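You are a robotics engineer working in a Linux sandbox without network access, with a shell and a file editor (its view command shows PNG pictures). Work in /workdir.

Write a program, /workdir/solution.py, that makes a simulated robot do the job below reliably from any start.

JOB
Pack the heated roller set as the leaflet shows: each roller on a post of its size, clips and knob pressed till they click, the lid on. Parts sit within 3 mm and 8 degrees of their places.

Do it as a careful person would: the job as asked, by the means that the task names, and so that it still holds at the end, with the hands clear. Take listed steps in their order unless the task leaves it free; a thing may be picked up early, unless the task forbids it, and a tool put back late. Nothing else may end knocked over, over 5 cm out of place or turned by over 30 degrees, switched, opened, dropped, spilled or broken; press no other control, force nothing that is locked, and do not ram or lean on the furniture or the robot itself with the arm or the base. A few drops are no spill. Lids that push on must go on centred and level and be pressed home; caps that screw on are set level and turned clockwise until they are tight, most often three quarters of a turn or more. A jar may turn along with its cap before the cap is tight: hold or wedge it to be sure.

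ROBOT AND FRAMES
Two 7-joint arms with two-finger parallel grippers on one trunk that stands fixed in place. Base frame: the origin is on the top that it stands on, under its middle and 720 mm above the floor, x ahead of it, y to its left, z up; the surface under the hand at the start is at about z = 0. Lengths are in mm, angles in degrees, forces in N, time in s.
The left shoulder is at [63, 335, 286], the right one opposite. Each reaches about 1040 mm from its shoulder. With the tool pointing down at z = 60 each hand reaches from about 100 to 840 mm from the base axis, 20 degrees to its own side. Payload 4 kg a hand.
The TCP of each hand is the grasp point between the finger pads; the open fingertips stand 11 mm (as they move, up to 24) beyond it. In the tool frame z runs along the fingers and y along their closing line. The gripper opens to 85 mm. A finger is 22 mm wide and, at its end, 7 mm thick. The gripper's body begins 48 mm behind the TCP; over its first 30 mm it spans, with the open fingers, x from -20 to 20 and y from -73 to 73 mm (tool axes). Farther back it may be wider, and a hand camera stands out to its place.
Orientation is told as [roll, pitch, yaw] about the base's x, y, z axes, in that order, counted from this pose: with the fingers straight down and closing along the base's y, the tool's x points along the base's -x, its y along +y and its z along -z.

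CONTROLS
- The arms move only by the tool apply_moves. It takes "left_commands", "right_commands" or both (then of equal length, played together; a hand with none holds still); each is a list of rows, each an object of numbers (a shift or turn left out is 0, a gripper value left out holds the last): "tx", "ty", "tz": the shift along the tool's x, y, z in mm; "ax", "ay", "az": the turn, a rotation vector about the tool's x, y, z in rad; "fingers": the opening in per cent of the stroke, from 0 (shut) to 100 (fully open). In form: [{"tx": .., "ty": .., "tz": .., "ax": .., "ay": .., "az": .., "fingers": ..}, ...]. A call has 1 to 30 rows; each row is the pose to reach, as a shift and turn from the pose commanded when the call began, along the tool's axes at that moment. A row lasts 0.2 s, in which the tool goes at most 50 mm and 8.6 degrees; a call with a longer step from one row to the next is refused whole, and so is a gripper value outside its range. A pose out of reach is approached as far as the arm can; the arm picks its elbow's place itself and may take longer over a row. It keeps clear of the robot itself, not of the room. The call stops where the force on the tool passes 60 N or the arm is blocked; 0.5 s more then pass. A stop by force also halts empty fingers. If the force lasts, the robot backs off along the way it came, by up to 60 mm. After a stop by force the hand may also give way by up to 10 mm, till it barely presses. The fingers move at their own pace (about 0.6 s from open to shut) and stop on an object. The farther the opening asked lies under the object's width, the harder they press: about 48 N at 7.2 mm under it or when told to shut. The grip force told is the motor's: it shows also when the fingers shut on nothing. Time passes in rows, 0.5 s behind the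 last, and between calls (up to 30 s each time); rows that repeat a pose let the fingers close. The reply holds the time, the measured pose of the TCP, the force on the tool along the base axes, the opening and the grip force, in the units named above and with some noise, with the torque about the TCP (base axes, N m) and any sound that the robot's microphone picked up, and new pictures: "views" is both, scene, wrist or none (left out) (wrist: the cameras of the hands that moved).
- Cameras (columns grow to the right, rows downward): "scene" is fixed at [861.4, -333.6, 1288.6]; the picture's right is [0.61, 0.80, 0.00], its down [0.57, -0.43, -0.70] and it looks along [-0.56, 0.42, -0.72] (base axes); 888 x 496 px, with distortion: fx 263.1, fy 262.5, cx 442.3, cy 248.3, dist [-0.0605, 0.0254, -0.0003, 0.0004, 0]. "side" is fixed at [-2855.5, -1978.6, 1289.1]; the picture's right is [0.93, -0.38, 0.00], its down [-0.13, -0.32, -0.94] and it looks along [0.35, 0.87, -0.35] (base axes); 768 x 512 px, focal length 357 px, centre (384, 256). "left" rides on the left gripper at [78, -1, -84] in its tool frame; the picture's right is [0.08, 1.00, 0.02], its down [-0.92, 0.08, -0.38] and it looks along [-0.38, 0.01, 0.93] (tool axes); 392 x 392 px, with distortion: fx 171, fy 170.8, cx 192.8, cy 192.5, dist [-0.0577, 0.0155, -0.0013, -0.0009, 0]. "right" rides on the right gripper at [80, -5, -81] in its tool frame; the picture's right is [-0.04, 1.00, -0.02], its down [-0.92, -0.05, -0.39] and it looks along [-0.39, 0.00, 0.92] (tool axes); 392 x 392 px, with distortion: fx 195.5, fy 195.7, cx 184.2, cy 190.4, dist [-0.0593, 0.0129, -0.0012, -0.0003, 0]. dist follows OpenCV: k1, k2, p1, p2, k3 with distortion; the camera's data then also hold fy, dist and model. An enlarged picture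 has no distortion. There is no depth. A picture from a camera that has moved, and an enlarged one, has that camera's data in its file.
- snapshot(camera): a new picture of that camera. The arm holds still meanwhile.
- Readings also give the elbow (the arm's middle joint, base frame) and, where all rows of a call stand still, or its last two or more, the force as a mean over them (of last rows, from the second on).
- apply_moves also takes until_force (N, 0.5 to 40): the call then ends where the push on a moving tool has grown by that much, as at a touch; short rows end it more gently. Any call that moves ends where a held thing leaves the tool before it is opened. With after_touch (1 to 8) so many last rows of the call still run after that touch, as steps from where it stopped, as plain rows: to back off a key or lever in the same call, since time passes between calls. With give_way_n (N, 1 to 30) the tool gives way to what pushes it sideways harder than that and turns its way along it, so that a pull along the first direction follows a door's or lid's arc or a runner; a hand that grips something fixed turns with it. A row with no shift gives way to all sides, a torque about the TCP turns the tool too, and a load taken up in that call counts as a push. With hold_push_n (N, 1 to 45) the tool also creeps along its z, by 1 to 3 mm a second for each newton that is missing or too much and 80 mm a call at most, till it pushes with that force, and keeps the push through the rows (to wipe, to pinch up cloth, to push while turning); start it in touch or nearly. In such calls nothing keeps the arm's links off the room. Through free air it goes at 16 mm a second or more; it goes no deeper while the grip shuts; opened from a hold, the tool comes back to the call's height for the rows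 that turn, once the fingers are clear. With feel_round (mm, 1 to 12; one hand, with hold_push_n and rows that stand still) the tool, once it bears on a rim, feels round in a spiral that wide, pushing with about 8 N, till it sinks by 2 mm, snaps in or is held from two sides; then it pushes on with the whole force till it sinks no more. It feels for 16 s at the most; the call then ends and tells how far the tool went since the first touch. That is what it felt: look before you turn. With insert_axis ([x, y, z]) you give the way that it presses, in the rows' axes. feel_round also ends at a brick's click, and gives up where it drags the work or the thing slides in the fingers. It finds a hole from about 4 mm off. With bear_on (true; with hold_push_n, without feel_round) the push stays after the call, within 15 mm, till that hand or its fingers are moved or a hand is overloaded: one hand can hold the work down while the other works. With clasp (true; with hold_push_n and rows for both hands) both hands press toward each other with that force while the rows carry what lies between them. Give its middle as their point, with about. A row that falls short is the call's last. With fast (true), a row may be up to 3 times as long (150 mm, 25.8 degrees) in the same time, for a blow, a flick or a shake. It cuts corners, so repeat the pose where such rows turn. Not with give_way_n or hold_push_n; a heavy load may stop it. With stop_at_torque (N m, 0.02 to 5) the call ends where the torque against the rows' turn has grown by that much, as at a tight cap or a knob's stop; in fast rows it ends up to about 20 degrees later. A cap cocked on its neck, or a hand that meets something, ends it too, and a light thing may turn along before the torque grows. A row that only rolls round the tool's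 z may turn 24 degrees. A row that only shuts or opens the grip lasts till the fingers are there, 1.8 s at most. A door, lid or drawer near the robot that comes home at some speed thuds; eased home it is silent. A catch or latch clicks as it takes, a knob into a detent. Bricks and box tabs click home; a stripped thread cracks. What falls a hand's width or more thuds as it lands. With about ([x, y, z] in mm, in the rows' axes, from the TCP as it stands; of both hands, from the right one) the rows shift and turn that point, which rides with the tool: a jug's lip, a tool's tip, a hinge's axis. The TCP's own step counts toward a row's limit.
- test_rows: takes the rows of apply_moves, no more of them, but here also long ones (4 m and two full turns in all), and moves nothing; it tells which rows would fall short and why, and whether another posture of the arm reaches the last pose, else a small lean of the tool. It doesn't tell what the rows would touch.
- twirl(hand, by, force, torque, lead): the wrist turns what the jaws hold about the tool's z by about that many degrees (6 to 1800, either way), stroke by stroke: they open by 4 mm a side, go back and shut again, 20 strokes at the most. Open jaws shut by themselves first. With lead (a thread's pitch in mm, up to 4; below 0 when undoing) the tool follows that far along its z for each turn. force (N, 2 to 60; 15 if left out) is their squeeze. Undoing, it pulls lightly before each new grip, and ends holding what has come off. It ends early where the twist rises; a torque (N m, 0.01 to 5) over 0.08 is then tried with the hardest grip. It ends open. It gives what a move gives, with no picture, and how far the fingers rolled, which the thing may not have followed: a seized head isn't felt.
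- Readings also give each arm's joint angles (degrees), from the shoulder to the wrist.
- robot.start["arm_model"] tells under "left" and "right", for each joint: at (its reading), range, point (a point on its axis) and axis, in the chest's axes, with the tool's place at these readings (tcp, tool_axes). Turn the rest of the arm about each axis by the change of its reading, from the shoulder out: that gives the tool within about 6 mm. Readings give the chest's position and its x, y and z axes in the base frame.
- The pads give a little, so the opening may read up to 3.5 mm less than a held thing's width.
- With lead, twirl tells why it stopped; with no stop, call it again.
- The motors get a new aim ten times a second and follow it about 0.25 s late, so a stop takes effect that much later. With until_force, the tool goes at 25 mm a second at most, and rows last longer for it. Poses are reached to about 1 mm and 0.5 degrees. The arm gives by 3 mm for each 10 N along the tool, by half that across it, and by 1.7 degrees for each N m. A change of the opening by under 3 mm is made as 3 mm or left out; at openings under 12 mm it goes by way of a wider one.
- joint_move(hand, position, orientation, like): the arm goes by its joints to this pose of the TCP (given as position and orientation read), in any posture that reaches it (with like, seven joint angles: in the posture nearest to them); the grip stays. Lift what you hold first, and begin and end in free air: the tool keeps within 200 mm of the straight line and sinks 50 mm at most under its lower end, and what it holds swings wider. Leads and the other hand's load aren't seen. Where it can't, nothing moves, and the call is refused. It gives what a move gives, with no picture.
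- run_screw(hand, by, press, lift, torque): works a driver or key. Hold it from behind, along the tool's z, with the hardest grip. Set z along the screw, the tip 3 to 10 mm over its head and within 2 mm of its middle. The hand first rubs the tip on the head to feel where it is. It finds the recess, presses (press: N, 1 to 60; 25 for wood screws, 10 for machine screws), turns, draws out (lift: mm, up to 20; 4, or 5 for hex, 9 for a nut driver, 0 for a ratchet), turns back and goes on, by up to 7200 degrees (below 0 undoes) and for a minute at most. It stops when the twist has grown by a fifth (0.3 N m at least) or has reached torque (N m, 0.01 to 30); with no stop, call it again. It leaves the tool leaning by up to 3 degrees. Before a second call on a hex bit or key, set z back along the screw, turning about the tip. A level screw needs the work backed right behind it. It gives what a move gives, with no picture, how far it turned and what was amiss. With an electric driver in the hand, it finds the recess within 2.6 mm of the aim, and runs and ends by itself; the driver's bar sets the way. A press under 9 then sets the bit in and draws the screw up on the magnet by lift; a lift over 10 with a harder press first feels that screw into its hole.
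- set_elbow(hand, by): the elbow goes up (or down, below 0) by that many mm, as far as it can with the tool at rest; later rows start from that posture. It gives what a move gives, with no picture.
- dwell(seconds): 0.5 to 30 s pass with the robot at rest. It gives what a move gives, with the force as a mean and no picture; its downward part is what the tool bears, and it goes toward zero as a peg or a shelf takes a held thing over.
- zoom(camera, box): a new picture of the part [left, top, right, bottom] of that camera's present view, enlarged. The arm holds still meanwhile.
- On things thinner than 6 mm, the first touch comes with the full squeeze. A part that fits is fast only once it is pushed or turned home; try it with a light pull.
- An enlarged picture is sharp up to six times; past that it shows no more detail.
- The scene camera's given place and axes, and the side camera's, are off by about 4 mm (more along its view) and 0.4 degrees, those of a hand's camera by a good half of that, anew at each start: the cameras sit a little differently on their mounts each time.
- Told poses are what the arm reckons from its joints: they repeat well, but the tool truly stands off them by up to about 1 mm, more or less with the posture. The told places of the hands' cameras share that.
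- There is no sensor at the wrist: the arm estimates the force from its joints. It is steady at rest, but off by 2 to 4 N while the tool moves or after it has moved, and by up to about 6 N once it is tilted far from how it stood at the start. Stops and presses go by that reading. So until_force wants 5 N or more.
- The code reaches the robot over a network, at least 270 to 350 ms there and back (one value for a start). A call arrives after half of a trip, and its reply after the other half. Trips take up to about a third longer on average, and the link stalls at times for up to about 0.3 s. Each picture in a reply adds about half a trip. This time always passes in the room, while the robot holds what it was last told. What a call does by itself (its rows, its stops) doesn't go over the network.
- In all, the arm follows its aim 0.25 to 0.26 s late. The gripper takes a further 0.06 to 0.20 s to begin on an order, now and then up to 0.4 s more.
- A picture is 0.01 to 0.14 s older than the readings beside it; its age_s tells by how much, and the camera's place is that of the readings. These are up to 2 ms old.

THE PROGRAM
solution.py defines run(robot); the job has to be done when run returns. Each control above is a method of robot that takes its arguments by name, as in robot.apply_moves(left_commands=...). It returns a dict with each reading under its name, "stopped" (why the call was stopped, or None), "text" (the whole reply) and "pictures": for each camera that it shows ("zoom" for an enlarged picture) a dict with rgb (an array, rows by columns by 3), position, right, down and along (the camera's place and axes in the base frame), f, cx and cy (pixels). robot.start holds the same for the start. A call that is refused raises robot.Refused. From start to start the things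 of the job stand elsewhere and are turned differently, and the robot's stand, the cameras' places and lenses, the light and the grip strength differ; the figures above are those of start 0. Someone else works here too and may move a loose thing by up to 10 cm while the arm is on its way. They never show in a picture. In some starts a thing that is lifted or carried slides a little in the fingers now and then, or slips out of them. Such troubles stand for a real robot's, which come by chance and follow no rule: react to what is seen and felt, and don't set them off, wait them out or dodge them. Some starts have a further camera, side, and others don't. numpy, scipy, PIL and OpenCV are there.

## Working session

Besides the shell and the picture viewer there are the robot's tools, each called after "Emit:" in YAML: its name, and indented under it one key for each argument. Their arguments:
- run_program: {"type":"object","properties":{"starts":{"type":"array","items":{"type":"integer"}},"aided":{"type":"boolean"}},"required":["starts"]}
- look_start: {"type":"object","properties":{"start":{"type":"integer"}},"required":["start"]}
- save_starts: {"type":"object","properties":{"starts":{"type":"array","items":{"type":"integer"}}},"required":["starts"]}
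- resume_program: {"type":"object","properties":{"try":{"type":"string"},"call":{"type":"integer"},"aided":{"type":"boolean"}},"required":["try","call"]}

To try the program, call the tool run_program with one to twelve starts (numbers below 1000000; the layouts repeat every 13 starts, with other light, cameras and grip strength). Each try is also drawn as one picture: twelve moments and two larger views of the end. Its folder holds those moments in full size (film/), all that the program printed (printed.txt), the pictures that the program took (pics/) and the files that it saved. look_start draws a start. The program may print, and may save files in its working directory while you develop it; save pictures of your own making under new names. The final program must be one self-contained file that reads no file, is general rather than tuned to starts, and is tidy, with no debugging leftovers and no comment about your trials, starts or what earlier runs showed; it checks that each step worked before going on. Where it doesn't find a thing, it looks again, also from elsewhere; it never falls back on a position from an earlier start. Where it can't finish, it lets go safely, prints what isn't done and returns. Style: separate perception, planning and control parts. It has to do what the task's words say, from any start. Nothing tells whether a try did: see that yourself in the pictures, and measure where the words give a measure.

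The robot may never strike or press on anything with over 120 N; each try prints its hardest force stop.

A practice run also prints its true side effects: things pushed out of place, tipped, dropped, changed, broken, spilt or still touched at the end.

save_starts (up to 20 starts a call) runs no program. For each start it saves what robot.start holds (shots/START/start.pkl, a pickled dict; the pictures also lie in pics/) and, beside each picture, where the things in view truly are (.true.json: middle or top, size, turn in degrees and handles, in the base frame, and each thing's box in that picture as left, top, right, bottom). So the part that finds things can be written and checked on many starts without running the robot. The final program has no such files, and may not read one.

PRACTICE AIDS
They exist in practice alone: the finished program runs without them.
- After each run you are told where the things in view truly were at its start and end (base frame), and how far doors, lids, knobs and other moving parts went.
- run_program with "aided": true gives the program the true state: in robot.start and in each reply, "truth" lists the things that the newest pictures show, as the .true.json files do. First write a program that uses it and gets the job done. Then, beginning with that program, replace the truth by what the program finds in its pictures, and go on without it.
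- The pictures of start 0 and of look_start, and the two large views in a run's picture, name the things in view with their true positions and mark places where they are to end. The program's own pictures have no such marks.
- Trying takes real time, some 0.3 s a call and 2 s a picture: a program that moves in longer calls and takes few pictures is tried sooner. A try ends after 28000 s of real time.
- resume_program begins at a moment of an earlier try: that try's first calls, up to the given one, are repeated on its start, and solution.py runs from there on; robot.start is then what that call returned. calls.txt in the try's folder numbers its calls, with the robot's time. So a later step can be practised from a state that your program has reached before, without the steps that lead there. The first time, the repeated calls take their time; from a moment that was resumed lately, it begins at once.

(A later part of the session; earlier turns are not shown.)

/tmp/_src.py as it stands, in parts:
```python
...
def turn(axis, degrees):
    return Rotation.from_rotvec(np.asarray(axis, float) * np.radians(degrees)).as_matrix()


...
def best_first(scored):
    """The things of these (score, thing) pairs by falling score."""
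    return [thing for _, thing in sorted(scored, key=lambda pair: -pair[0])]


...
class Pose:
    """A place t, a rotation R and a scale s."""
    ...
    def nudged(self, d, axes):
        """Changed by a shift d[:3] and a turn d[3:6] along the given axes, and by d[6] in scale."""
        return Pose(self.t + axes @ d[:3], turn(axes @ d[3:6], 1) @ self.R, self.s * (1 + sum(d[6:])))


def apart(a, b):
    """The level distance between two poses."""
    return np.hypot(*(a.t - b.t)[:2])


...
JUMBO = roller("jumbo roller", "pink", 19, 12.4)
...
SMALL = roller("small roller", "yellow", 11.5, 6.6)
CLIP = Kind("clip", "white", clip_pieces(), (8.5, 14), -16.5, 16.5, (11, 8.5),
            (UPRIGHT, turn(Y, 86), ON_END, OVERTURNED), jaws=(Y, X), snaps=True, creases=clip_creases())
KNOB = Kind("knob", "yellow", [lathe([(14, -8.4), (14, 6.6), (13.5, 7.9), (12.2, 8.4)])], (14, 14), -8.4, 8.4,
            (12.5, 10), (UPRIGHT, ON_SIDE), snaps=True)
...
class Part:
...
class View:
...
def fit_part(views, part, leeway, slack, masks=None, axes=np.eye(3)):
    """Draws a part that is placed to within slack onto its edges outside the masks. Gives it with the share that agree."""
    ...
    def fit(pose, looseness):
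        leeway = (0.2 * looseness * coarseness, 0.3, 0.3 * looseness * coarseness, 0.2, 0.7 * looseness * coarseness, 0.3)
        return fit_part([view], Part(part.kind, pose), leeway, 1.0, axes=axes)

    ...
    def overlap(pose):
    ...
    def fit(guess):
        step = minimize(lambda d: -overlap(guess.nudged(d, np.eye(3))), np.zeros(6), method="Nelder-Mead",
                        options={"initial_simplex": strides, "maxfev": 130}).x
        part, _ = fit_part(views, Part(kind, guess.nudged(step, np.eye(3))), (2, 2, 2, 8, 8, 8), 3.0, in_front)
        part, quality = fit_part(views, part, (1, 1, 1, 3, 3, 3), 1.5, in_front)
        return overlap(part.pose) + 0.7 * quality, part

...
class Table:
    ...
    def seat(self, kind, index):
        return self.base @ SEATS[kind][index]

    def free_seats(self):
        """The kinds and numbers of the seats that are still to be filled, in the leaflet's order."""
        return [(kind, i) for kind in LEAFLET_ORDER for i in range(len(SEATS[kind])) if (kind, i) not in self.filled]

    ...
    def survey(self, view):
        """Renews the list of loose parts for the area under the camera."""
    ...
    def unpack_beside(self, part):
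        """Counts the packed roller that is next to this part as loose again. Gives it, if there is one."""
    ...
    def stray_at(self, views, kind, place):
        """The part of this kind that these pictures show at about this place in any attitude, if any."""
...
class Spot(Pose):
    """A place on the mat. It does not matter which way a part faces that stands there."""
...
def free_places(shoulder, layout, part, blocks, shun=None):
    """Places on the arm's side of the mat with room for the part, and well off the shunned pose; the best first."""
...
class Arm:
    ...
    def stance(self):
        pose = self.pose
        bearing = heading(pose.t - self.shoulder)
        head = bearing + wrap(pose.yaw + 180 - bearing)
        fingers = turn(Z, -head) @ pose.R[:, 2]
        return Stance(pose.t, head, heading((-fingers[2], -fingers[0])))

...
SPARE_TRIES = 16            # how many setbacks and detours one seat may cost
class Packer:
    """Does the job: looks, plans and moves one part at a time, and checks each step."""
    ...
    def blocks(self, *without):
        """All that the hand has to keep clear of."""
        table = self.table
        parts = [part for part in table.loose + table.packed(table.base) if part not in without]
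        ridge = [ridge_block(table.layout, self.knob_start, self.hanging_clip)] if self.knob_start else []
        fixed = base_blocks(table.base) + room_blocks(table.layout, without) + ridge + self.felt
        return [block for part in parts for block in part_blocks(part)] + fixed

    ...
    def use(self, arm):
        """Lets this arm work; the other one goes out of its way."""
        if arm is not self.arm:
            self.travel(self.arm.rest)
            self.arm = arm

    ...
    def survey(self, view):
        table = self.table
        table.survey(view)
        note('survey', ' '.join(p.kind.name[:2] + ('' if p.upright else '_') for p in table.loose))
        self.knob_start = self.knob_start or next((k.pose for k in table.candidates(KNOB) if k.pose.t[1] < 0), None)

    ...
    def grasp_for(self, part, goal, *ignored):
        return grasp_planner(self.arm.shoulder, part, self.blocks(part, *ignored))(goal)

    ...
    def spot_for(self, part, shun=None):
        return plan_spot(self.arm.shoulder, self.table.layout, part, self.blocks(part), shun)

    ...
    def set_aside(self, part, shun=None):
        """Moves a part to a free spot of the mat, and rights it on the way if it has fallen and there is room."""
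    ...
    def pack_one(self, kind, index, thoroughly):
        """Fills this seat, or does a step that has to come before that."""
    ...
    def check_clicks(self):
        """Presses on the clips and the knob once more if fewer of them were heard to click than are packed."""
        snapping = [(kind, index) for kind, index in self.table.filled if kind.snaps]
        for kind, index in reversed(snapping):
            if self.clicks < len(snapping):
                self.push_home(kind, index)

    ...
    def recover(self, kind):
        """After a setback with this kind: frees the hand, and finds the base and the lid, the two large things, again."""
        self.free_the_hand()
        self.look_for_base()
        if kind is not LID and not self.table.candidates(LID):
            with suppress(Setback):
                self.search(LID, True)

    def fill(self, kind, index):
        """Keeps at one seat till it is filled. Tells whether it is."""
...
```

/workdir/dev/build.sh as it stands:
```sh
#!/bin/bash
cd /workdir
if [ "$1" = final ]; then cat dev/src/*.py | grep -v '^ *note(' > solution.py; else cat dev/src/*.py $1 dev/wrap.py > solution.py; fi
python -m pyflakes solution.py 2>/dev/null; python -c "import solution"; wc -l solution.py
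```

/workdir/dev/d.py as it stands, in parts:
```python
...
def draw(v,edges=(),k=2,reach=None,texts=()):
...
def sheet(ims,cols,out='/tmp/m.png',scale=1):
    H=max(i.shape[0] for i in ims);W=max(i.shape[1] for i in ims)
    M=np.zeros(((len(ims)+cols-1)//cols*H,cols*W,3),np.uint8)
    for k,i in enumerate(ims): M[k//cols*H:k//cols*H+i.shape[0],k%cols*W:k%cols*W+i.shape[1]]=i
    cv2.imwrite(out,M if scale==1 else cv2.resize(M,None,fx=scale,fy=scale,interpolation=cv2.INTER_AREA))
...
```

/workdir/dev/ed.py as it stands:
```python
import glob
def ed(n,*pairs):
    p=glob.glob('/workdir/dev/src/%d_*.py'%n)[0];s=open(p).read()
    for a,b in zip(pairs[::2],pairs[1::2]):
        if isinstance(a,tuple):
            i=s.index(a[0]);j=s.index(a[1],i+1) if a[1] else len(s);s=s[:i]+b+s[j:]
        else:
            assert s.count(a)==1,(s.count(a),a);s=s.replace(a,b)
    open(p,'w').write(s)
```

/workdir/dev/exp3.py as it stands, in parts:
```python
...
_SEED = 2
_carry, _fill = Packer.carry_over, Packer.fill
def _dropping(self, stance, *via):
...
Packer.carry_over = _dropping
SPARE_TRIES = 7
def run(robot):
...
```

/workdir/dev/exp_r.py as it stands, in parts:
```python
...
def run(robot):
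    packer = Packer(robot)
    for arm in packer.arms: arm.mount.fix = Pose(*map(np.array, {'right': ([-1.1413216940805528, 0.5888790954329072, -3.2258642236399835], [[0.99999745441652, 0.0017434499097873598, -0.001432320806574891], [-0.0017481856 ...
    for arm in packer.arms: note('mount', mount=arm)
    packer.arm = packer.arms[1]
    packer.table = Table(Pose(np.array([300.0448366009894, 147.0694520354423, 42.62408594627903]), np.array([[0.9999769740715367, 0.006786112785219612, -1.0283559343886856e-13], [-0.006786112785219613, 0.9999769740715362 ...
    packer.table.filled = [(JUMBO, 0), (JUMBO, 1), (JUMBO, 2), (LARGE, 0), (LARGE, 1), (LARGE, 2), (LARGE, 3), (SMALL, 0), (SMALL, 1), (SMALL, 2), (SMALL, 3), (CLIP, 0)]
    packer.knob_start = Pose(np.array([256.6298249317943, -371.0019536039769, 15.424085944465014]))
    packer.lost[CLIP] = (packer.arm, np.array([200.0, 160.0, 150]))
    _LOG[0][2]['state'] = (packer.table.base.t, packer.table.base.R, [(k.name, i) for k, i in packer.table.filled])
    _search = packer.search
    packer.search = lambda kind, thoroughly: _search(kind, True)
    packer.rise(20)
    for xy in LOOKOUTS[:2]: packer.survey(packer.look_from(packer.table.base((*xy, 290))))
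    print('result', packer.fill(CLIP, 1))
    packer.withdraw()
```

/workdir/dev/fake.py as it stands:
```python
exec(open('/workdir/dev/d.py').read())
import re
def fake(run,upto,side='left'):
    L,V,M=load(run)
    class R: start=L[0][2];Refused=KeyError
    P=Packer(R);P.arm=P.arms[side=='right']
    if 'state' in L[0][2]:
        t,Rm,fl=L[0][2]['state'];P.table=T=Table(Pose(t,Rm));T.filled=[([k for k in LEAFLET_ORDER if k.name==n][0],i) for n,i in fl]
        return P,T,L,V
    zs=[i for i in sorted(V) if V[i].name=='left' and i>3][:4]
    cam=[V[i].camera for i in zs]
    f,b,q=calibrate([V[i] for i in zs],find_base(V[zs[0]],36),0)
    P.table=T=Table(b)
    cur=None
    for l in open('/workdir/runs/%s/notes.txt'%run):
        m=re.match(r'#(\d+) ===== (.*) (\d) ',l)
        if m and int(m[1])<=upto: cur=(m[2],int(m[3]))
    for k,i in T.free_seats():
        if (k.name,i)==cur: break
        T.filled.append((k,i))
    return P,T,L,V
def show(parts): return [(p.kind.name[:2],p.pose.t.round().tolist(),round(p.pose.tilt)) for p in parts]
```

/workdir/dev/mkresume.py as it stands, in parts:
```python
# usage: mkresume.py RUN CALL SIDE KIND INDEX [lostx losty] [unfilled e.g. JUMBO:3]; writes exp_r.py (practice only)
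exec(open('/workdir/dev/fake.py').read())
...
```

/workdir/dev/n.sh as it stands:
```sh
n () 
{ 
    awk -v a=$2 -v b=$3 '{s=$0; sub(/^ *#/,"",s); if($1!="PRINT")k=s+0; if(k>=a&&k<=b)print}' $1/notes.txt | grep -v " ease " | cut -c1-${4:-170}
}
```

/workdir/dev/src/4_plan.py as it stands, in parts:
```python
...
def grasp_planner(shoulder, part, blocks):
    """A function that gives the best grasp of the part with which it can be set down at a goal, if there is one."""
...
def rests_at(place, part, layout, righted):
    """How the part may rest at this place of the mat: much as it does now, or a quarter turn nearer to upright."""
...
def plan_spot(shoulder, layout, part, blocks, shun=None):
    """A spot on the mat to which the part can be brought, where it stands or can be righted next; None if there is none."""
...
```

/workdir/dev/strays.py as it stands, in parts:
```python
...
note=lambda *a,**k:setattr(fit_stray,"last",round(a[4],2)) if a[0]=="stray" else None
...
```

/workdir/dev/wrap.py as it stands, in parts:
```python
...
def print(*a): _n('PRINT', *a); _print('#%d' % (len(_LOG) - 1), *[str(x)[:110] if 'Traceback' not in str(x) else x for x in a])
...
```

```bash
cd /workdir/dev; python strays.py CLIP 015_start0 022_start3 022_start9 | cut -c1-150; python - <<'E'
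s=open('exp_r.py').read()
s=s.replace("    print('result', packer.fill(CLIP, 1))\n","""    packer.table.filled.append((JUMBO, 3))
    while packer.table.free_seats()[0][0] is not KNOB and packer.fill(*packer.table.free_seats()[0]): print('filled', packer.table.filled[-1][0].name)
""").replace("    packer.search = lambda kind, thoroughly: _search(kind, True)\n","    packer.search = lambda kind, thoroughly: _search(kind, thoroughly or len(_LOG) < 20)\n")
open('exp_r.py','w').write(s)
E
./build.sh dev/exp_r.py
```

```text
015_start0 11 69 (array([-1.17,  0.72,  0.09]), 69, 0) 1.35 7.9s
015_start0 17 69 (array([-1.05,  0.93,  0.1 ]), 69, 0) 1.41 7.1s
015_start0 68 70 (array([-1.26,  0.8 , -0.07]), 70, 0) 1.25 7.1s
015_start0 74 70 (array([-0.92,  0.93,  0.37]), 70, 0) 1.29 7.2s
015_start0 93 69 (array([-2.32,  0.36, -0.06]), 143, 0) 1.14 6.9s
015_start0 99 69 (array([-0.59,  0.54,  0.36]), 69, 0) 1.35 7.0s
022_start3 482 72 (array([0.17, 0.21, 0.11]), 73, 0) 1.36 7.1s
022_start3 490 72 (array([0.2 , 0.21, 0.28]), 72, 0) 1.35 6.9s
022_start9 399 90 (array([-0.49,  0.61,  1.44]), 90, 0) 1.37 7.9s
022_start9 407 90 (array([-0.52,  0.33,  1.  ]), 90, -1) 1.17 7.5s
022_start9 478 85 (array([-0.4 ,  0.15,  1.3 ]), 85, 0) 1.36 7.3s
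022_start9 579 90 (array([-0.13,  0.13,  0.9 ]), 89, -34) 1.36 7.7s
022_start9 629 0 (array([-0.49,  0.89,  0.88]), 1, 0) 1.28 8.3s
2122 solution.py
```

Emit:
resume_program:
  try: "022_start6"
  call: 553
  aided: true

```text
start 6: the program ran to its end; ended at 1948 s after 279 calls; force stops 0; side effects: none; picture: runs/027_start6/film.png
truly, at the start (base frame, mm): jumbo heated roller middle [257.0, 428.0, 36.0], turned 161.0 degrees; jumbo heated roller middle [315.0, 327.0, 36.0], turned 3.0 degrees; jumbo heated roller middle [354.0, 433.0, 36.0], turned -140.0 degrees; jumbo heated roller middle [415.0, 426.0, 36.0], turned 108.0 degrees; large heated roller middle [234.0, 312.0, 36.0], turned 159.0 degrees; large heated roller middle [310.0, 421.0, 36.0], turned -128.0 degrees; large heated roller middle [370.0, 323.0, 36.0], turned -59.0 degrees; large heated roller middle [413.0, 323.0, 36.0], turned -136.0 degrees; small heated roller middle [236.0, 360.0, 36.0], turned 51.0 degrees; small heated roller middle [290.0, 368.0, 36.0], turned 88.0 degrees; small heated roller middle [348.0, 364.0, 36.0], turned 125.0 degrees; small heated roller middle [420.0, 366.0, 36.0], turned 137.0 degrees; roller set lid middle [370.0, -249.0, 51.0], turned 90.0 degrees; butterfly clip middle [240.0, -145.0, 22.0], turned 85.0 degrees; butterfly clip middle [256.0, -200.0, 27.0], turned -90.0 degrees; butterfly clip middle [237.0, -238.0, 22.0], turned -86.0 degrees
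truly, at the end (base frame, mm): jumbo heated roller middle [345.0, 175.0, 72.0], turned -170.0 degrees; jumbo heated roller middle [262.0, -100.0, 23.0], turned 66.0 degrees; jumbo heated roller middle [345.0, 63.0, 72.0], turned -143.0 degrees; jumbo heated roller middle [344.0, 119.0, 72.0], turned 78.0 degrees; large heated roller middle [295.0, 231.0, 72.0], turned -180.0 degrees; large heated roller middle [294.0, 119.0, 72.0], turned -128.0 degrees; large heated roller middle [294.0, 63.0, 72.0], turned -60.0 degrees; large heated roller middle [294.0, 175.0, 72.0], turned -164.0 degrees; small heated roller middle [251.0, 176.0, 72.0], turned 112.0 degrees; small heated roller middle [249.0, 64.0, 72.0], turned 78.0 degrees; small heated roller middle [251.0, 232.0, 72.0], turned 98.0 degrees; small heated roller middle [250.0, 120.0, 72.0], turned 137.0 degrees; roller set lid middle [371.0, -249.0, 51.0], turned 90.0 degrees; butterfly clip middle [241.0, 202.0, 58.0], turned 24.0 degrees; butterfly clip middle [197.0, 246.0, 64.0], turned -90.0 degrees; butterfly clip middle [237.0, -238.0, 22.0], turned -86.0 degrees
#108 Setback with the clip: there is no room to move the clip
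#135 Setback with the clip: stopped in row 6 (right hand): the held thing left the tool; the commanded pose is now 
#167 Setback with the clip: there is no room to move the clip
#204 Setback with the clip: the fingers met something beside the jumbo roller
#227 Setback with the clip: there is no room to move the clip
#252 Setback with the clip: there is no room to move the clip
#275 Setback with the clip: there is no room to move the clip
```

```bash
cd /workdir/runs; . ../dev/n.sh; n 027_start6 0 230 150 | grep -v "held\|felt\|mount\|survey"
```

```text
#8 drift [ 10.3  -4.8 -26.1 122.2  -1.9  62.  -35.5]
#10 ===== clip 1 1138.8
#18 stray clip [254.71  48.6   63.13] [ 0.09 -0.02 -1.  ] 0.76 | vs truth [  5.71 -15.4   -8.87] 78.0 0
#22 stray clip [255.53  48.68  62.63] [ 0.15 -0.03 -0.99] 0.64 | vs truth [  6.53 -15.32  -9.37] 78.0 0
#28 stray clip [258.77 217.83 -30.6 ] [ 0.17  0.51 -0.84] 0.542
#28 stray clip [239.94 199.77  59.62] [-0.14 -0.24 -0.96] 1.11 | vs truth [-1.06 -2.23  1.62] 24.0 84
#32 aside jumbo roller [396.86 -54.45  35.88] 0.0 [218.55 -72.38  37.02] 0.0
#34 take jumbo roller [396.86 -54.41  35.98] [0.   0.05 0.09] 0.0 0.0 0.86 grasp 0.0 0 16.0 | vs truth [-0.14 -0.41 -0.02] 22.0 180
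#37 gripped -2.764 24.9 [-0.8  1.6  0. ]
#44 ===== clip 1 1230.5
#52 stray clip [235.97 192.14  89.  ] [-0.01 -0.15 -0.99] 0.744
#52 stray clip [239.44 200.5   58.6 ] [-0.16 -0.1  -0.98] 1.019 | vs truth [-1.56 -1.5   0.6 ] 24.0 84
#56 aside jumbo roller [218.73 -71.48  35.97] 0.0 [218.55 -72.38  37.02] 0.0
#58 take jumbo roller [218.74 -71.43  36.1 ] [0.   0.05 0.13] 0.0 0.0 0.86 grasp 0.0 0 16.0 | vs truth [-0.26 -0.43  0.1 ] 22.0 180
#61 gripped -2.764 25.0 [-1.   0.5 -1.2]
#68 ===== clip 1 1288.8
#76 stray clip [238.5  208.01  64.51] [ 0.15  0.9  -0.41] 0.475 | vs truth [-2.5   6.01  6.51] 24.0 84
#76 stray clip [239.87 199.94  60.27] [-0.18 -0.29 -0.94] 1.154 | vs truth [-1.13 -2.06  2.27] 24.0 84
#80 aside jumbo roller [219.21 -72.33  36.08] 0.0 [218.55 -72.38  37.02] 0.0
#82 take jumbo roller [219.21 -72.28  36.26] [-0.01  0.05  0.18] 0.0 0.0 0.855 grasp 0.0 0 16.0 | vs truth [-0.79 -0.28  0.26] 22.0 180
#85 gripped -2.764 24.4 [-0.5  1.4  0.6]
#92 ===== clip 1 1347.2
#100 stray clip [244.08 219.2   59.64] [ 0.49 -0.27  0.83] 0.467 | vs truth [ 3.08 17.2   1.64] 24.0 84
#100 stray clip [240.02 201.66  57.62] [-0.36 -0.93  0.12] 1.215 | vs truth [-0.98 -0.34 -0.38] 24.0 84
#108 stray clip [238.09 199.41  73.43] [0.31 0.74 0.59] 0.514 | vs truth [-2.91 -2.59 15.43] 24.0 84
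#108 stray clip [240.05 201.79  56.89] [-0.36 -0.93  0.11] 1.209 | vs truth [-0.95 -0.21 -1.11] 24.0 84
PRINT Setback with the clip: there is no room to move the clip
#108 ===== clip 1 1386.1
#113 base [0.23 0.04 0.57] 0.081 0.922
#123 stray clip [261.82 231.04 -86.21] [ 0.03  0.18 -0.98] 0.742
#123 stray clip [239.7  199.24  60.36] [-0.15 -0.26 -0.95] 1.144 | vs truth [-1.3  -2.76  2.36] 24.0 84
#129 aside jumbo roller [218.53 -72.73  36.04] 0.0 [218.55 -72.38  37.02] 0.0
#131 take jumbo roller [218.53 -72.75  35.78] [-0.   -0.02 -0.25] 0.0 0.0 0.87 grasp 0.0 0 16.0 | vs truth [-0.47 -0.75 -0.22] 22.0 180
#134 gripped -2.764 24.4 [-1.1  0.9  0.7]
#135 ===== clip 1 1469.1
#139 base [-0.13 -0.03 -0.2 ] -0.02 0.911
#153 stray clip [250.99 156.93   1.47] [ 0.09 -0.07 -0.99] 0.521
#159 stray clip [246.95 200.29  84.33] [-0.29 -0.49  0.82] 0.516
#159 stray clip [239.94 201.6   58.28] [-0.36 -0.93  0.11] 1.266 | vs truth [-1.06 -0.4   0.28] 24.0 84
#167 stray clip [239.25 197.54  67.64] [-0.25 -0.66 -0.71] 0.545 | vs truth [-1.75 -4.46  9.64] 24.0 84
#167 stray clip [239.8  199.68  60.71] [-0.18 -0.3  -0.94] 1.142 | vs truth [-1.2  -2.32  2.71] 24.0 84
PRINT Setback with the clip: there is no room to move the clip
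#167 ===== clip 1 1546.0
#172 base [-0.22  0.17 -0.21] 0.033 0.926
#182 stray clip [247.9   54.51  45.95] [ 0.95 -0.07  0.29] 0.62
#186 stray clip [245.87  53.74  38.7 ] [ 0.7  -0.09 -0.71] 0.742
#192 stray clip [240.42 236.65  38.48] [ 0.21  0.25 -0.94] 0.661
#192 stray clip [240.12 201.3   58.74] [-0.14 -0.1  -0.98] 1.102 | vs truth [-0.88 -0.7   0.74] 24.0 84
#200 stray jumbo roller [ 261.64 -100.53   23.39] [ 0.91 -0.41 -0.01] 1.396 | vs truth [-0.36 -0.53  0.39] 66.0 90
#200 aside jumbo roller [ 261.64 -100.53   23.39] 89.451 [398.69 -53.6   26.02] 90.0
#202 take jumbo roller [ 261.6  -100.51   23.54] [-0.04  0.02  0.15] -23.923 89.451 0.735 grasp -24.137 0 13.591 | vs truth [-0.4  -0.51  0.54] 66.0 9
   #204 1671s stopped in row 9 (right hand): the force on the tool changed by as much as was asked; the commanded pose now lies on the row's line, as 
PRINT Setback with the clip: the fingers met something beside the jumbo roller
#204 ===== clip 1 1671.3
#208 base [ 0.22 -0.28  0.31] 0.026 0.924
#211 drift [ 94.6  33.8  20.9  88.1 -13.2  60.5 -70.5]
#219 stray clip [237.52 198.87  77.24] [-0.07 -0.92 -0.39] 0.69 | vs truth [-3.48 -3.13 19.24] 24.0 84
#219 stray clip [240.14 201.68  57.98] [-0.36 -0.93  0.12] 1.212 | vs truth [-0.86 -0.32 -0.02] 24.0 84
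#227 stray clip [238.74 191.46  72.93] [-0.11 -0.07 -0.99] 0.496 | vs truth [ -2.26 -10.54  14.93] 24.0 84
#227 stray clip [240.58 200.41  59.82] [-0.1  -0.22 -0.97] 1.099 | vs truth [-0.42 -1.59  1.82] 24.0 84
PRINT Setback with the clip: there is no room to move the clip
#227 ===== clip 1 1733.1
```

```bash
cd /workdir/runs; . ../dev/n.sh; n 027_start6 193 205 250; cd ../dev; cat > t14.py <<'E'
exec(open('fake.py').read())
P,T,L,V=fake('027_start6',0,'right')
print(L[204][2]['right_position'],L[204][2]['right_finger_gap'],[i for i in V if 190<i<212])
sheet([draw(V[i],k=1) for i in (194,196,202)],3)
E
python t14.py
```

```text
#194 survey ju_ cl kn cl_ li
#200 stray jumbo roller [ 261.64 -100.53   23.39] [ 0.91 -0.41 -0.01] 1.396 | vs truth [-0.36 -0.53  0.39] 66.0 90
#200 aside jumbo roller [ 261.64 -100.53   23.39] 89.451 [398.69 -53.6   26.02] 90.0
#202 take jumbo roller [ 261.6  -100.51   23.54] [-0.04  0.02  0.15] -23.923 89.451 0.735 grasp -24.137 0 13.591 | vs truth [-0.4  -0.51  0.54] 66.0 90
   #204 1671s stopped in row 9 (right hand): the force on the tool changed by as much as was asked; the commanded pose now lies on the row's line, as far along as the tool got
#204 felt [-0.   -0.29 15.97] [-1.2  1.3  2.7]
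PRINT Setback with the clip: the fingers met something beside the jumbo roller
#204 ===== clip 1 1671.3
[261.6, -100.8, 45.9] 46.4 [192, 194, 196, 198, 200, 202, 208]
```

View /tmp/m.png

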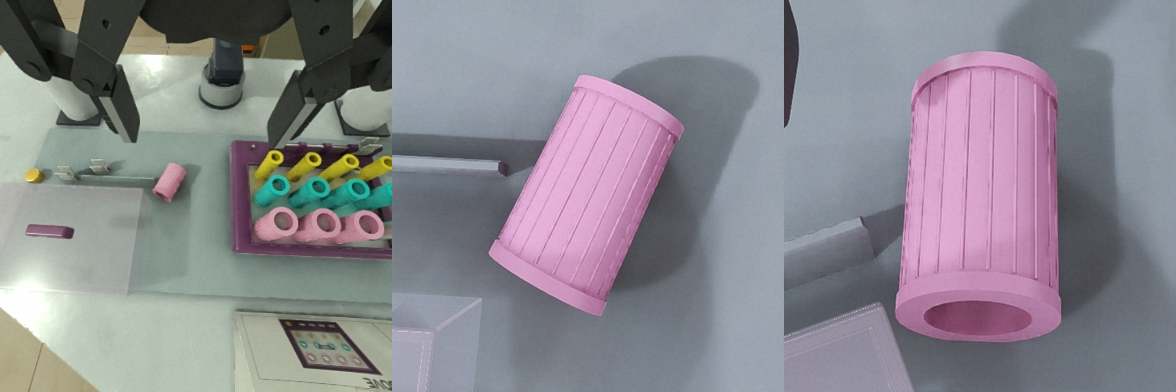

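```bash
cd /workdir/dev; cat > /tmp/e.py <<'E'
from ed import ed
ed(4,'(y + 21, y + 215)','(y + 21, y + 240)')
ed(3,('''    def fit(guess):
        step = minimize''','''    note('stray\''''),'''    def onto_masks(guess):
        step = minimize(lambda d: -overlap(guess.nudged(d, np.eye(3))), np.zeros(6), method="Nelder-Mead",
                        options={"initial_simplex": strides, "maxfev": 130}).x
        return guess.nudged(step, np.eye(3))

    def onto_edges(guess):
        part = Part(kind, guess)
        for slack in (3.0, 2.5, 1.5):
            part, quality = fit_part(views, part, slack * np.repeat((0.7, 2.5), 3), slack, in_front)
        return overlap(part.pose) + 0.7 * quality, part
    guesses = sorted((Pose(place, R, scale) for R in attitudes), key=overlap)[-(14 if kind is CLIP else 5):]
    fits, pivot = [onto_edges(onto_masks(guess)) for guess in guesses], Pose(place)
    for part in best_first(fits)[:3 if kind is CLIP else 1]:       # out of false optima
        fits += [onto_edges(onto_masks(pivot @ Pose(R=turn(part.pose.R @ axis, a)) @ pivot.inverse @ part.pose))
                 for axis in (X, Y, 2 * Y) for a in (-18, 18)]
    if kind is CLIP:        # its outline tells little about a turn in its own plane
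        pose = best_first(fits)[0].pose
        fits += [onto_edges(pose @ Pose(R=turn(X, a) @ turn(Y, b))) for a in range(0, 360, 20) for b in (-7, 7)]
    merit, part = max(fits, key=lambda entry: entry[0])
''')
ed(6,'for n in range(1, 7) if','for n in range(7) if',
'''            self.use(first)
            move = [(not self.felt and self.table.unpack_beside(parts[0])) or parts[0]]
            self.felt = []
''','''            self.use(first)
            move, self.felt = parts[:1], []
''',
'''        spot = self.spot_for(part, shun)
        if spot is None:
''','''        spot = self.spot_for(part, shun)
        neighbour = not spot and not part.upright and self.table.unpack_beside(part)
        if neighbour:
            self.set_aside(neighbour)
            return self.set_aside(part, shun)
        if spot is None:
''',
('''    def fill(self, kind, index):''','''    def withdraw'''),'''    def advance(self):
        """Keeps at the first free seat till one more seat is filled than was. Tells whether that came about."""
        troubled, done = False, len(self.table.filled)
        for attempt in range(1 + SPARE_TRIES):
            kind, index = self.table.free_seats()[0]
            note('=====', kind.name, index, self.arm.reply['clock'])
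            try:
                if troubled:
                    self.recover(kind)
                troubled = False
                self.pack_one(kind, index, attempt > 0)
                if kind is KNOB:
                    self.check_clicks()
            except self.troubles as trouble:
                print(f"Setback with the {kind.name}: {trouble}")
                troubled = self.wary = True
            if len(self.table.filled) > done:
                return True
        return False

''',
'''    while packer.table.free_seats():
        if not packer.fill(*packer.table.free_seats()[0]):
            break
''','''    while packer.table.free_seats() and packer.advance():
        pass
''')
E
PYTHONPATH=. python /tmp/e.py; cat > t14.py <<'E'
exec(open('fake.py').read())
P,T,L,V=fake('027_start6',0,'right')
for i in (28,52,76,123,167,192,227):
    t=time.time();p=T.stray_at([V[j] for j in (i-4,i-2,i)],CLIP,np.array([240,210,  48.]));print(i,p is not None,time.time()-t)
E
(python t14.py & python strays.py CLIP 015_start0 022_start3 022_start9 > /tmp/s.txt; wait); cat /tmp/s.txt | cut -c1-200
```

```text
stray clip [240.7  234.76  34.61] [ 0.23  0.01 -0.97] 0.67
stray clip [240.05 201.56  56.97] [-0.36 -0.93  0.11] 1.165
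28 True 25.46023654937744
stray clip [239.   211.13  57.19] [-0.03 -0.98 -0.19] 0.492
stray clip [240.05 201.66  57.71] [-0.35 -0.93  0.12] 1.117
52 True 26.40852451324463
stray clip [239.37 223.84  52.52] [ 0.03  0.84 -0.55] 0.587
stray clip [240.1  201.73  57.26] [-0.36 -0.93  0.12] 1.234
76 True 26.34818983078003
stray clip [239.42 224.09  54.16] [ 0.04  0.91 -0.41] 0.596
stray clip [239.93 201.59  57.46] [-0.36 -0.92  0.12] 1.188
123 True 25.055686950683594
stray clip [238.43 223.61  60.9 ] [ 0.09  0.93 -0.36] 0.74
stray clip [240.08 201.43  57.63] [-0.36 -0.93  0.13] 1.209
167 True 21.64167356491089
stray clip [238.58 223.18  56.32] [ 0.09  0.97 -0.23] 0.724
stray clip [239.94 201.43  58.05] [-0.35 -0.93  0.09] 1.181
192 True 23.363483428955078
stray clip [240.08 201.63  57.15] [-0.36 -0.93  0.11] 0.787
stray clip [240.09 201.64  57.12] [-0.36 -0.93  0.11] 1.215
227 True 26.870363235473633
015_start0 11 69 (array([-1.17,  0.72,  0.09]), 69, 0) 1.35 16.2s
015_start0 17 69 (array([-1.05,  0.93,  0.1 ]), 69, 0) 1.41 15.7s
015_start0 68 70 (array([-1.26,  0.8 , -0.07]), 70, 0) 1.25 15.1s
015_start0 74 70 (array([-0.92,  0.93,  0.37]), 70, 0) 1.29 15.1s
015_start0 93 69 (array([-0.8 ,  0.6 ,  0.59]), 66, 0) 1.23 14.9s
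015_start0 99 69 (array([-0.59,  0.54,  0.36]), 69, 0) 1.35 16.1s
022_start3 482 72 (array([0.19, 0.23, 0.15]), 72, 0) 1.37 14.9s
022_start3 490 72 (array([0.2 , 0.2 , 0.26]), 72, 0) 1.35 15.7s
022_start9 399 90 (array([-0.49,  0.61,  1.44]), 90, 0) 1.37 15.8s
022_start9 407 90 (array([-0.52,  0.33,  1.  ]), 90, -1) 1.17 15.2s
022_start9 478 85 (array([-0.4 ,  0.15,  1.3 ]), 85, 0) 1.36 16.0s
022_start9 579 90 (array([-0.13,  0.13,  0.9 ]), 89, -34) 1.36 15.0s
022_start9 629 0 (array([-0.49,  0.89,  0.88]), 1, 0) 1.28 16.1s
```

```bash
cd /workdir/dev; cat > /tmp/e.py <<'E'
from ed import ed
ed(3,'''    for part in best_first(fits)[:3 if''','''    if max(merit for merit, _ in fits) < 0.75:
        return None
    for part in best_first(fits)[:3 if''')
s=open('exp_r.py').read().replace("packer.fill(*packer.table.free_seats()[0])","packer.advance()");open('exp_r.py','w').write(s)
s=open('exp3.py').read().replace("_carry, _fill = Packer.carry_over, Packer.fill","_carry = Packer.carry_over")
s=s[:s.index("SPARE_TRIES = 7")]+"SPARE_TRIES = 11\n";open('exp3.py','w').write(s)
s=open('mkresume.py').read();print([l for l in s.split('\n') if 'fill(' in l])
E
PYTHONPATH=. python /tmp/e.py; ./build.sh dev/exp_r.py
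```

```text
["    print('result', packer.fill({kind}, {index}))"]
2133 solution.py
```

Emit:
resume_program:
  try: "022_start6"
  call: 553
  aided: true

```text
start 6: the program ran to its end; ended at 2458 s after 440 calls; force stops 0; side effects: none; picture: runs/028_start6/film.png
truly, at the start (base frame, mm): jumbo heated roller middle [257.0, 428.0, 36.0], turned 161.0 degrees; jumbo heated roller middle [315.0, 327.0, 36.0], turned 3.0 degrees; jumbo heated roller middle [354.0, 433.0, 36.0], turned -140.0 degrees; jumbo heated roller middle [415.0, 426.0, 36.0], turned 108.0 degrees; large heated roller middle [234.0, 312.0, 36.0], turned 159.0 degrees; large heated roller middle [310.0, 421.0, 36.0], turned -128.0 degrees; large heated roller middle [370.0, 323.0, 36.0], turned -59.0 degrees; large heated roller middle [413.0, 323.0, 36.0], turned -136.0 degrees; small heated roller middle [236.0, 360.0, 36.0], turned 51.0 degrees; small heated roller middle [290.0, 368.0, 36.0], turned 88.0 degrees; small heated roller middle [348.0, 364.0, 36.0], turned 125.0 degrees; small heated roller middle [420.0, 366.0, 36.0], turned 137.0 degrees; roller set lid middle [370.0, -249.0, 51.0], turned 90.0 degrees; butterfly clip middle [240.0, -145.0, 22.0], turned 85.0 degrees; butterfly clip middle [256.0, -200.0, 27.0], turned -90.0 degrees; butterfly clip middle [237.0, -238.0, 22.0], turned -86.0 degrees
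truly, at the end (base frame, mm): jumbo heated roller middle [344.0, 173.0, 72.0], turned -169.0 degrees; jumbo heated roller middle [397.0, -54.0, 36.0], turned 22.0 degrees; jumbo heated roller middle [345.0, 61.0, 72.0], turned -142.0 degrees; jumbo heated roller middle [344.0, 117.0, 72.0], turned 79.0 degrees; large heated roller middle [294.0, 228.0, 72.0], turned -179.0 degrees; large heated roller middle [294.0, 116.0, 72.0], turned -127.0 degrees; large heated roller middle [294.0, 60.0, 72.0], turned -59.0 degrees; large heated roller middle [295.0, 172.0, 72.0], turned -158.0 degrees; small heated roller middle [251.0, 172.0, 72.0], turned 113.0 degrees; small heated roller middle [250.0, 60.0, 72.0], turned 78.0 degrees; small heated roller middle [299.0, -53.0, 36.0], turned 67.0 degrees; small heated roller middle [250.0, 116.0, 72.0], turned 138.0 degrees; roller set lid middle [371.0, -249.0, 51.0], turned 90.0 degrees; butterfly clip middle [251.0, 200.0, 49.0], turned -59.0 degrees; butterfly clip middle [196.0, 242.0, 64.0], turned -89.0 degrees; butterfly clip middle [237.0, -238.0, 22.0], turned -86.0 degrees
#88 Setback with the clip: there is no room to move the clip
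#249 Setback with the clip: there is no room to move the clip
#410 Setback with the clip: there is no room to move the clip
```

```bash
cd /workdir/runs; . ../dev/n.sh; n 028_start6 10 250 140 | grep -v "held\|mount\|survey\|seated\|fits?\| base \|drift"
```

```text
#10 ===== clip 1 1138.3
#28 stray clip [240.17 201.62  57.48] [-0.36 -0.93  0.1 ] 1.225 | vs truth [-0.83 -0.38 -0.52] 24.0 84
#38 stray clip [240.13 201.69  56.85] [-0.36 -0.92  0.13] 1.212 | vs truth [-0.87 -0.31 -1.15] 24.0 84
#46 stray small roller [250.03 175.7   71.89] [-0.  0.  1.] 1.461 | vs truth [-0.97 -0.3  -0.11] 112.0 0
#46 aside small roller [250.03 175.7   71.89] 0.228 [238.69 -52.52  37.02] 0.0
#48 take small roller [249.99 175.7   71.64] [-0.04 -0.   -0.24] -192.22 0.228 0.715 grasp 0.0 0 15.99 | vs truth [-1.01 -0.3  -0.36] 112.0 
#50 felt [ 0.03 -0.5  -0.43] [-0.3  2.   0.7]
#51 gripped -1.9 33.2 [-0.4  3.1  0.6]
#55 felt [0.38 0.51 0.7 ] [-1.   0.3 -0.2]
#63 stray clip [241.68 199.54  56.84] [-0.42 -0.91  0.01] 1.361 | vs truth [-0.32 -0.46 -0.16] -22.0 89
#71 stray small roller [250.52 232.31  71.76] [-0.01 -0.02  1.  ] 1.443 | vs truth [-0.48  0.31 -0.24] 98.0 0
#71 aside small roller [250.52 232.31  71.76] 1.301 [318.69 -53.06  37.02] 0.0
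#73 take small roller [250.34 232.24  72.04] [-0.18 -0.07  0.28] 48.17 1.301 0.76 grasp 0.0 0 15.969 | vs truth [-0.66  0.24  0.04] 98.0 0
#75 felt [-0.18 -0.44  0.18] [0.1 0.1 0.7]
#76 gripped -0.093 34.9 [ 0.  -0.1  1. ]
#80 felt [0.45 0.65 1.31] [-2.6  1.4  3. ]
#88 stray clip [241.61 199.63  57.09] [-0.41 -0.91  0.02] 1.398 | vs truth [-0.39 -0.37  0.09] -22.0 89
PRINT Setback with the clip: there is no room to move the clip
#88 ===== small roller 2 1432.2
#103 take small roller [319.26 -52.63  35.95] [-0.02  0.03 -0.48] 0.0 0.0 0.805 grasp 0.0 0 16.0 | vs truth [-0.74 -0.63 -0.05] 98.0 0
#105 felt [ 0.44 -0.07 -0.04] [-1.1  1.7  1.1]
#106 gripped -0.078 36.0 [-1.4  0.8  0.6]
#110 felt [0.22 0.14 0.32] [ 0.1  3.  -0.4]
#111 place 0.0 0.192 [250.15 175.84  72.45]
   #112 1512s stopped in row 15 (right hand): the force on the tool changed by as much as was asked; the commanded pose now lies on the row'
#112 felt [ 0.53 -0.57 23.72] [-1.   1.4  0.6]
   #113 1525s the right tool went since the first touch: [-0.2, -1.7, -3.4] | stopped in row 4 (right hand): it sank and bears again, or is 
#114 felt [-0.4   1.5   1.02] [-4.   4.3  2.1]
#117 ===== small roller 3 1531.3
#123 take small roller [239.26 -51.64  35.76] [-0.02  0.06 -0.67] -0.0 0.0 0.83 grasp 0.0 0 16.0 | vs truth [-0.74 -0.64 -0.24] 113.0 0
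#125 felt [-0.36  0.34  0.05] [-1.4  0.9  0.2]
#126 gripped -1.878 33.1 [-1.4  0.8  0.2]
#130 felt [ 0.2  -1.05  0.06] [-1.9  1.  -0.2]
#131 place 0.0 0.065 [250.83 231.93  72.88]
   #132 1561s stopped in row 17 (right hand): the force on the tool changed by as much as was asked; the commanded pose now lies on the row'
#132 felt [-0.46 -0.21 11.65] [-2.3  0.9  3.2]
   #133 1569s the right tool went since the first touch: [-1.0, -1.5, 0.1] | stopped in row 4 (right hand): it sank and bears again, or is h
   #134 1571s stopped in row 4 (right hand): the force on the tool changed by as much as was asked; the commanded pose now lies on the row's
#134 felt [-0.2   2.   11.55] [-0.2  0.7 -0.3]
   #135 1579s the right tool went since the first touch: [-0.7, -1.9, 0.1] | stopped in row 4 (right hand): it sank and bears again, or is h
#139 felt [-0.42  0.23 -0.15] [ 0.3  0.1 -0.3]
#140 place 0.0 -0.53 [250.67 231.35  72.95]
   #141 1589s stopped in row 17 (right hand): the force on the tool changed by as much as was asked; the commanded pose now lies on the row'
#141 felt [-1.01 -0.05 11.33] [-2.   0.4  2. ]
   #142 1606s the right tool went since the first touch: [-2.0, 0.7, -0.6]
   #143 1608s stopped in row 3 (right hand): the force on the tool changed by as much as was asked; the commanded pose now lies on the row's
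#143 felt [-0.1  -0.2  10.63] [-2.1  1.2  0.5]
   #144 1616s the right tool went since the first touch: [0.6, -1.6, 0.3] | stopped in row 4 (right hand): it sank and bears again, or is he
#148 felt [ 0.43  0.11 -0.14] [ 1.   1.9 -0.2]
#149 place 0.0 -1.686 [250.5  231.05  72.59]
   #150 1626s stopped in row 17 (right hand): the force on the tool changed by as much as was asked; the commanded pose now lies on the row'
#150 felt [-0.02  0.81 12.07] [-1.5  2.2 -0.1]
   #151 1636s the right tool went since the first touch: [-0.7, -3.9, -12.0] | stopped in row 4 (right hand): it sank and bears again, or is
#152 felt [0.   0.3  0.07] [-0.6  0.7 -0.3]
#155 ===== clip 1 1640.4
#163 stray clip [259.71 204.69  40.01] [ 0.14  0.16 -0.98] 0.894 | vs truth [ 8.71  6.69 -8.99] -56.0 85
#163 stray clip [256.81 202.34  56.83] [ 0.05  0.02 -1.  ] 1.13 | vs truth [5.81 4.34 7.83] -56.0 85
#173 stray clip [253.72 202.41  65.33] [ 0.16  0.18 -0.97] 1.05 | vs truth [ 2.72  4.41 16.33] -56.0 85
#181 stray small roller [249.58 171.17  72.69] [-0.    0.01  1.  ] 1.22 | vs truth [-0.42  0.17  0.69] 102.0 0
#181 aside small roller [249.58 171.17  72.69] 0.322 [258.69 -52.65  37.02] 0.0
#183 take small roller [249.53 171.13  71.71] [-0.05 -0.04 -0.98] 82.263 0.322 0.8 grasp 30.0 0 15.525 | vs truth [-0.47  0.13 -0.29] 102.0 
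#185 felt [ 0.26  0.06 -0.29] [-0.4  1.3  0. ]
#186 gripped -1.373 36.8 [ 0.   1.  -0.6]
#190 felt [-0.67  0.61  1.15] [ 0.  -0.4  3.4]
#199 stray clip [250.86 198.02  49.57] [-0.83 -0.54  0.11] 1.301 | vs truth [-0.14  0.02  0.57] -57.0 85
#207 stray small roller [249.79 228.3   71.89] [-0.01 -0.02  1.  ] 1.469 | vs truth [-0.21  0.3  -0.11] 113.0 0
#207 aside small roller [249.79 228.3   71.89] 1.069 [318.69 -53.06  37.02] 0.0
#209 take small roller [249.7  228.37  71.43] [-0.09  0.07 -0.46] 78.68 1.069 0.775 grasp 0.0 0 15.981 | vs truth [-0.3   0.37 -0.57] 113.0 
#211 felt [ 0.03  0.43 -0.02] [-0.9  0.7  0.7]
#212 gripped -1.891 36.6 [-1.3  1.1  0.3]
#216 felt [ 0.24 -0.    1.1 ] [ 0.3 -1.1  2.6]
#224 stray clip [250.79 198.1   48.99] [-0.84 -0.54  0.1 ] 1.332 | vs truth [-0.21  0.1  -0.01] -57.0 85
#232 stray large roller [293.1  171.76  71.99] [-0.    0.01  1.  ] 1.416 | vs truth [-0.9  -0.24 -0.01] -163.0 0
#232 aside large roller [293.1  171.76  71.99] 0.329 [420.18 166.25  37.02] 0.0
#234 take large roller [293.07 171.79  71.72] [-0.03  0.04 -0.27] 88.657 0.329 0.765 grasp 0.0 0 15.952 | vs truth [-0.93 -0.21 -0.28] -163.
#236 felt [-0.25 -0.19 -0.43] [-0.7  1.5  1.4]
#237 gripped -1.139 36.7 [-0.1  1.4  1.5]
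#241 felt [-0.09  0.13  1.25] [-1.2 -0.2  2.7]
#249 stray clip [250.86 197.97  49.58] [-0.84 -0.54  0.08] 1.334 | vs truth [-0.14 -0.03  0.58] -57.0 85
PRINT Setback with the clip: there is no room to move the clip
#249 ===== large roller 2 1905.8
```

```bash
cd /workdir/dev; cat > t14.py <<'E'
exec(open('fake.py').read())
P,T,L,V=fake('028_start6',0,'left')
T.filled.append((JUMBO,3));P.knob_start=Pose(np.array([256.6,-371,15.4]))
T.survey(V[10]);base=list(T.loose)
for i,pl,out in ((38,(240,201,57),[]),(63,(241,200,57),[(SMALL,2)]),(224,(251,198,49),[(SMALL,3)])):
    for o in out: T.filled.remove(o)
    T.loose=list(base);p=T.stray_at([V[j] for j in (i-4,i-2,i)],CLIP,np.array(pl,float));T.loose.append(p)
    for a in P.arms:
        P.arm=a;g=P.grasp_for(p,Spot(np.array([330,-60,22.]),p.pose.R))
        print(i,a.name,g and (g.stance.head,g.stance.lean,g.merit),len(free_places(a.shoulder,T.layout,p,P.blocks(p))),P.spot_for(p) is not None)
E
python t14.py
```

```text
stray clip [240.13 201.69  56.85] [-0.36 -0.92  0.13] 1.212
38 left None 7 False
38 right None 7 False
stray clip [241.68 199.54  56.84] [-0.42 -0.91  0.01] 1.361
63 left (np.float64(65.2059996739793), -8, np.float64(2.8922554130511964)) 7 True
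63 right (np.float64(65.2059996739793), -8, np.float64(2.8922554130511964)) 7 False
stray clip [250.79 198.11  48.95] [-0.84 -0.54  0.1 ] 1.32
224 left None 7 False
224 right None 7 False
```

```bash
cd /workdir/dev; cat > /tmp/e.py <<'E'
from ed import ed
ed(4,('def plan_spot(',None),'''def plan_spot(shoulder, layout, part, blocks, shun=None):
    """A spot on the mat to which the part can be brought, where it stands or can be righted next; None if there is none.

    For a part that lies on the base, any spot is a gain.
    """
    plan, places = grasp_planner(shoulder, part, blocks), free_places(shoulder, layout, part, blocks, shun)
    any_spot = None
    for righted, place in product((True,) if part.upright else (True, False), places):
        for spot in filter(plan, rests_at(place, part, layout, righted)):
            moved, any_spot = Part(part.kind, spot), any_spot or spot
            if moved.upright or any(map(grasp_planner(shoulder, moved, blocks), rests_at(place, moved, layout, True))):
                return spot
    return any_spot if part.pose.t[2] > layout.t[2] else None
''')
ed(3,'''        near = [seat for seat in self.filled if seat[0].bore and apart(self.seat(*seat), part.pose) < 50]
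''','''        near = [seat for seat in self.filled
                if seat[0].bore and seat not in self.reopened and apart(self.seat(*seat), part.pose) < 45]
''','''        self.filled.remove((kind, index))
''','''        self.filled.remove((kind, index))
        self.reopened.append((kind, index))
''','''        self.phantoms = [] ''','''        self.reopened = []                  # those that were emptied again to get at a fallen part
        self.phantoms = [] ''')
E
PYTHONPATH=. python /tmp/e.py; sed -i 's/packer.fill({kind}, {index})/packer.advance()/' mkresume.py; tail -c 300 src/4_plan.py; ./build.sh dev/exp_r.py
```

```text
 layout, righted)):
            moved, any_spot = Part(part.kind, spot), any_spot or spot
            if moved.upright or any(map(grasp_planner(shoulder, moved, blocks), rests_at(place, moved, layout, True))):
                return spot
    return any_spot if part.pose.t[2] > layout.t[2] else None
2140 solution.py
```

Emit:
resume_program:
  try: "022_start6"
  call: 553
  aided: true

```text
start 6: the program ran to its end; ended at 2745 s after 628 calls; force stops 0; side effects: none; picture: runs/029_start6/film.png
truly, at the start (base frame, mm): jumbo heated roller middle [257.0, 428.0, 36.0], turned 161.0 degrees; jumbo heated roller middle [315.0, 327.0, 36.0], turned 3.0 degrees; jumbo heated roller middle [354.0, 433.0, 36.0], turned -140.0 degrees; jumbo heated roller middle [415.0, 426.0, 36.0], turned 108.0 degrees; large heated roller middle [234.0, 312.0, 36.0], turned 159.0 degrees; large heated roller middle [310.0, 421.0, 36.0], turned -128.0 degrees; large heated roller middle [370.0, 323.0, 36.0], turned -59.0 degrees; large heated roller middle [413.0, 323.0, 36.0], turned -136.0 degrees; small heated roller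 middle [236.0, 360.0, 36.0], turned 51.0 degrees; small heated roller middle [290.0, 368.0, 36.0], turned 88.0 degrees; small heated roller middle [348.0, 364.0, 36.0], turned 125.0 degrees; small heated roller middle [420.0, 366.0, 36.0], turned 137.0 degrees; roller set lid middle [370.0, -249.0, 51.0], turned 90.0 degrees; butterfly clip middle [240.0, -145.0, 22.0], turned 85.0 degrees; butterfly clip middle [256.0, -200.0, 27.0], turned -90.0 degrees; butterfly clip middle [237.0, -238.0, 22.0], turned -86.0 degrees
truly, at the end (base frame, mm): jumbo heated roller middle [345.0, 175.0, 72.0], turned -170.0 degrees; jumbo heated roller middle [397.0, -54.0, 36.0], turned 22.0 degrees; jumbo heated roller middle [345.0, 63.0, 72.0], turned -143.0 degrees; jumbo heated roller middle [344.0, 119.0, 72.0], turned 78.0 degrees; large heated roller middle [295.0, 231.0, 72.0], turned -180.0 degrees; large heated roller middle [294.0, 119.0, 72.0], turned -128.0 degrees; large heated roller middle [294.0, 63.0, 72.0], turned -60.0 degrees; large heated roller middle [294.0, 175.0, 72.0], turned -164.0 degrees; small heated roller middle [251.0, 175.0, 72.0], turned 113.0 degrees; small heated roller middle [249.0, 64.0, 72.0], turned 78.0 degrees; small heated roller middle [251.0, 232.0, 72.0], turned 98.0 degrees; small heated roller middle [250.0, 120.0, 72.0], turned 137.0 degrees; roller set lid middle [371.0, -249.0, 51.0], turned 90.0 degrees; butterfly clip middle [358.0, -93.0, 13.0], turned 45.0 degrees; butterfly clip middle [197.0, 246.0, 64.0], turned -90.0 degrees; butterfly clip middle [197.0, 202.0, 64.0], turned -90.0 degrees
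#60 filled clip
#81 filled clip
#97 Setback with the clip: no loose clip is to be seen
#204 Setback with the clip: no loose clip is to be seen
#299 Setback with the clip: the clip is not where it seemed to be
#392 Setback with the clip: no loose clip is to be seen
#491 Setback with the clip: no loose clip is to be seen
#557 Setback with the clip: there is no room to move the clip
#598 Setback with the clip: the clip is not where it seemed to be
```

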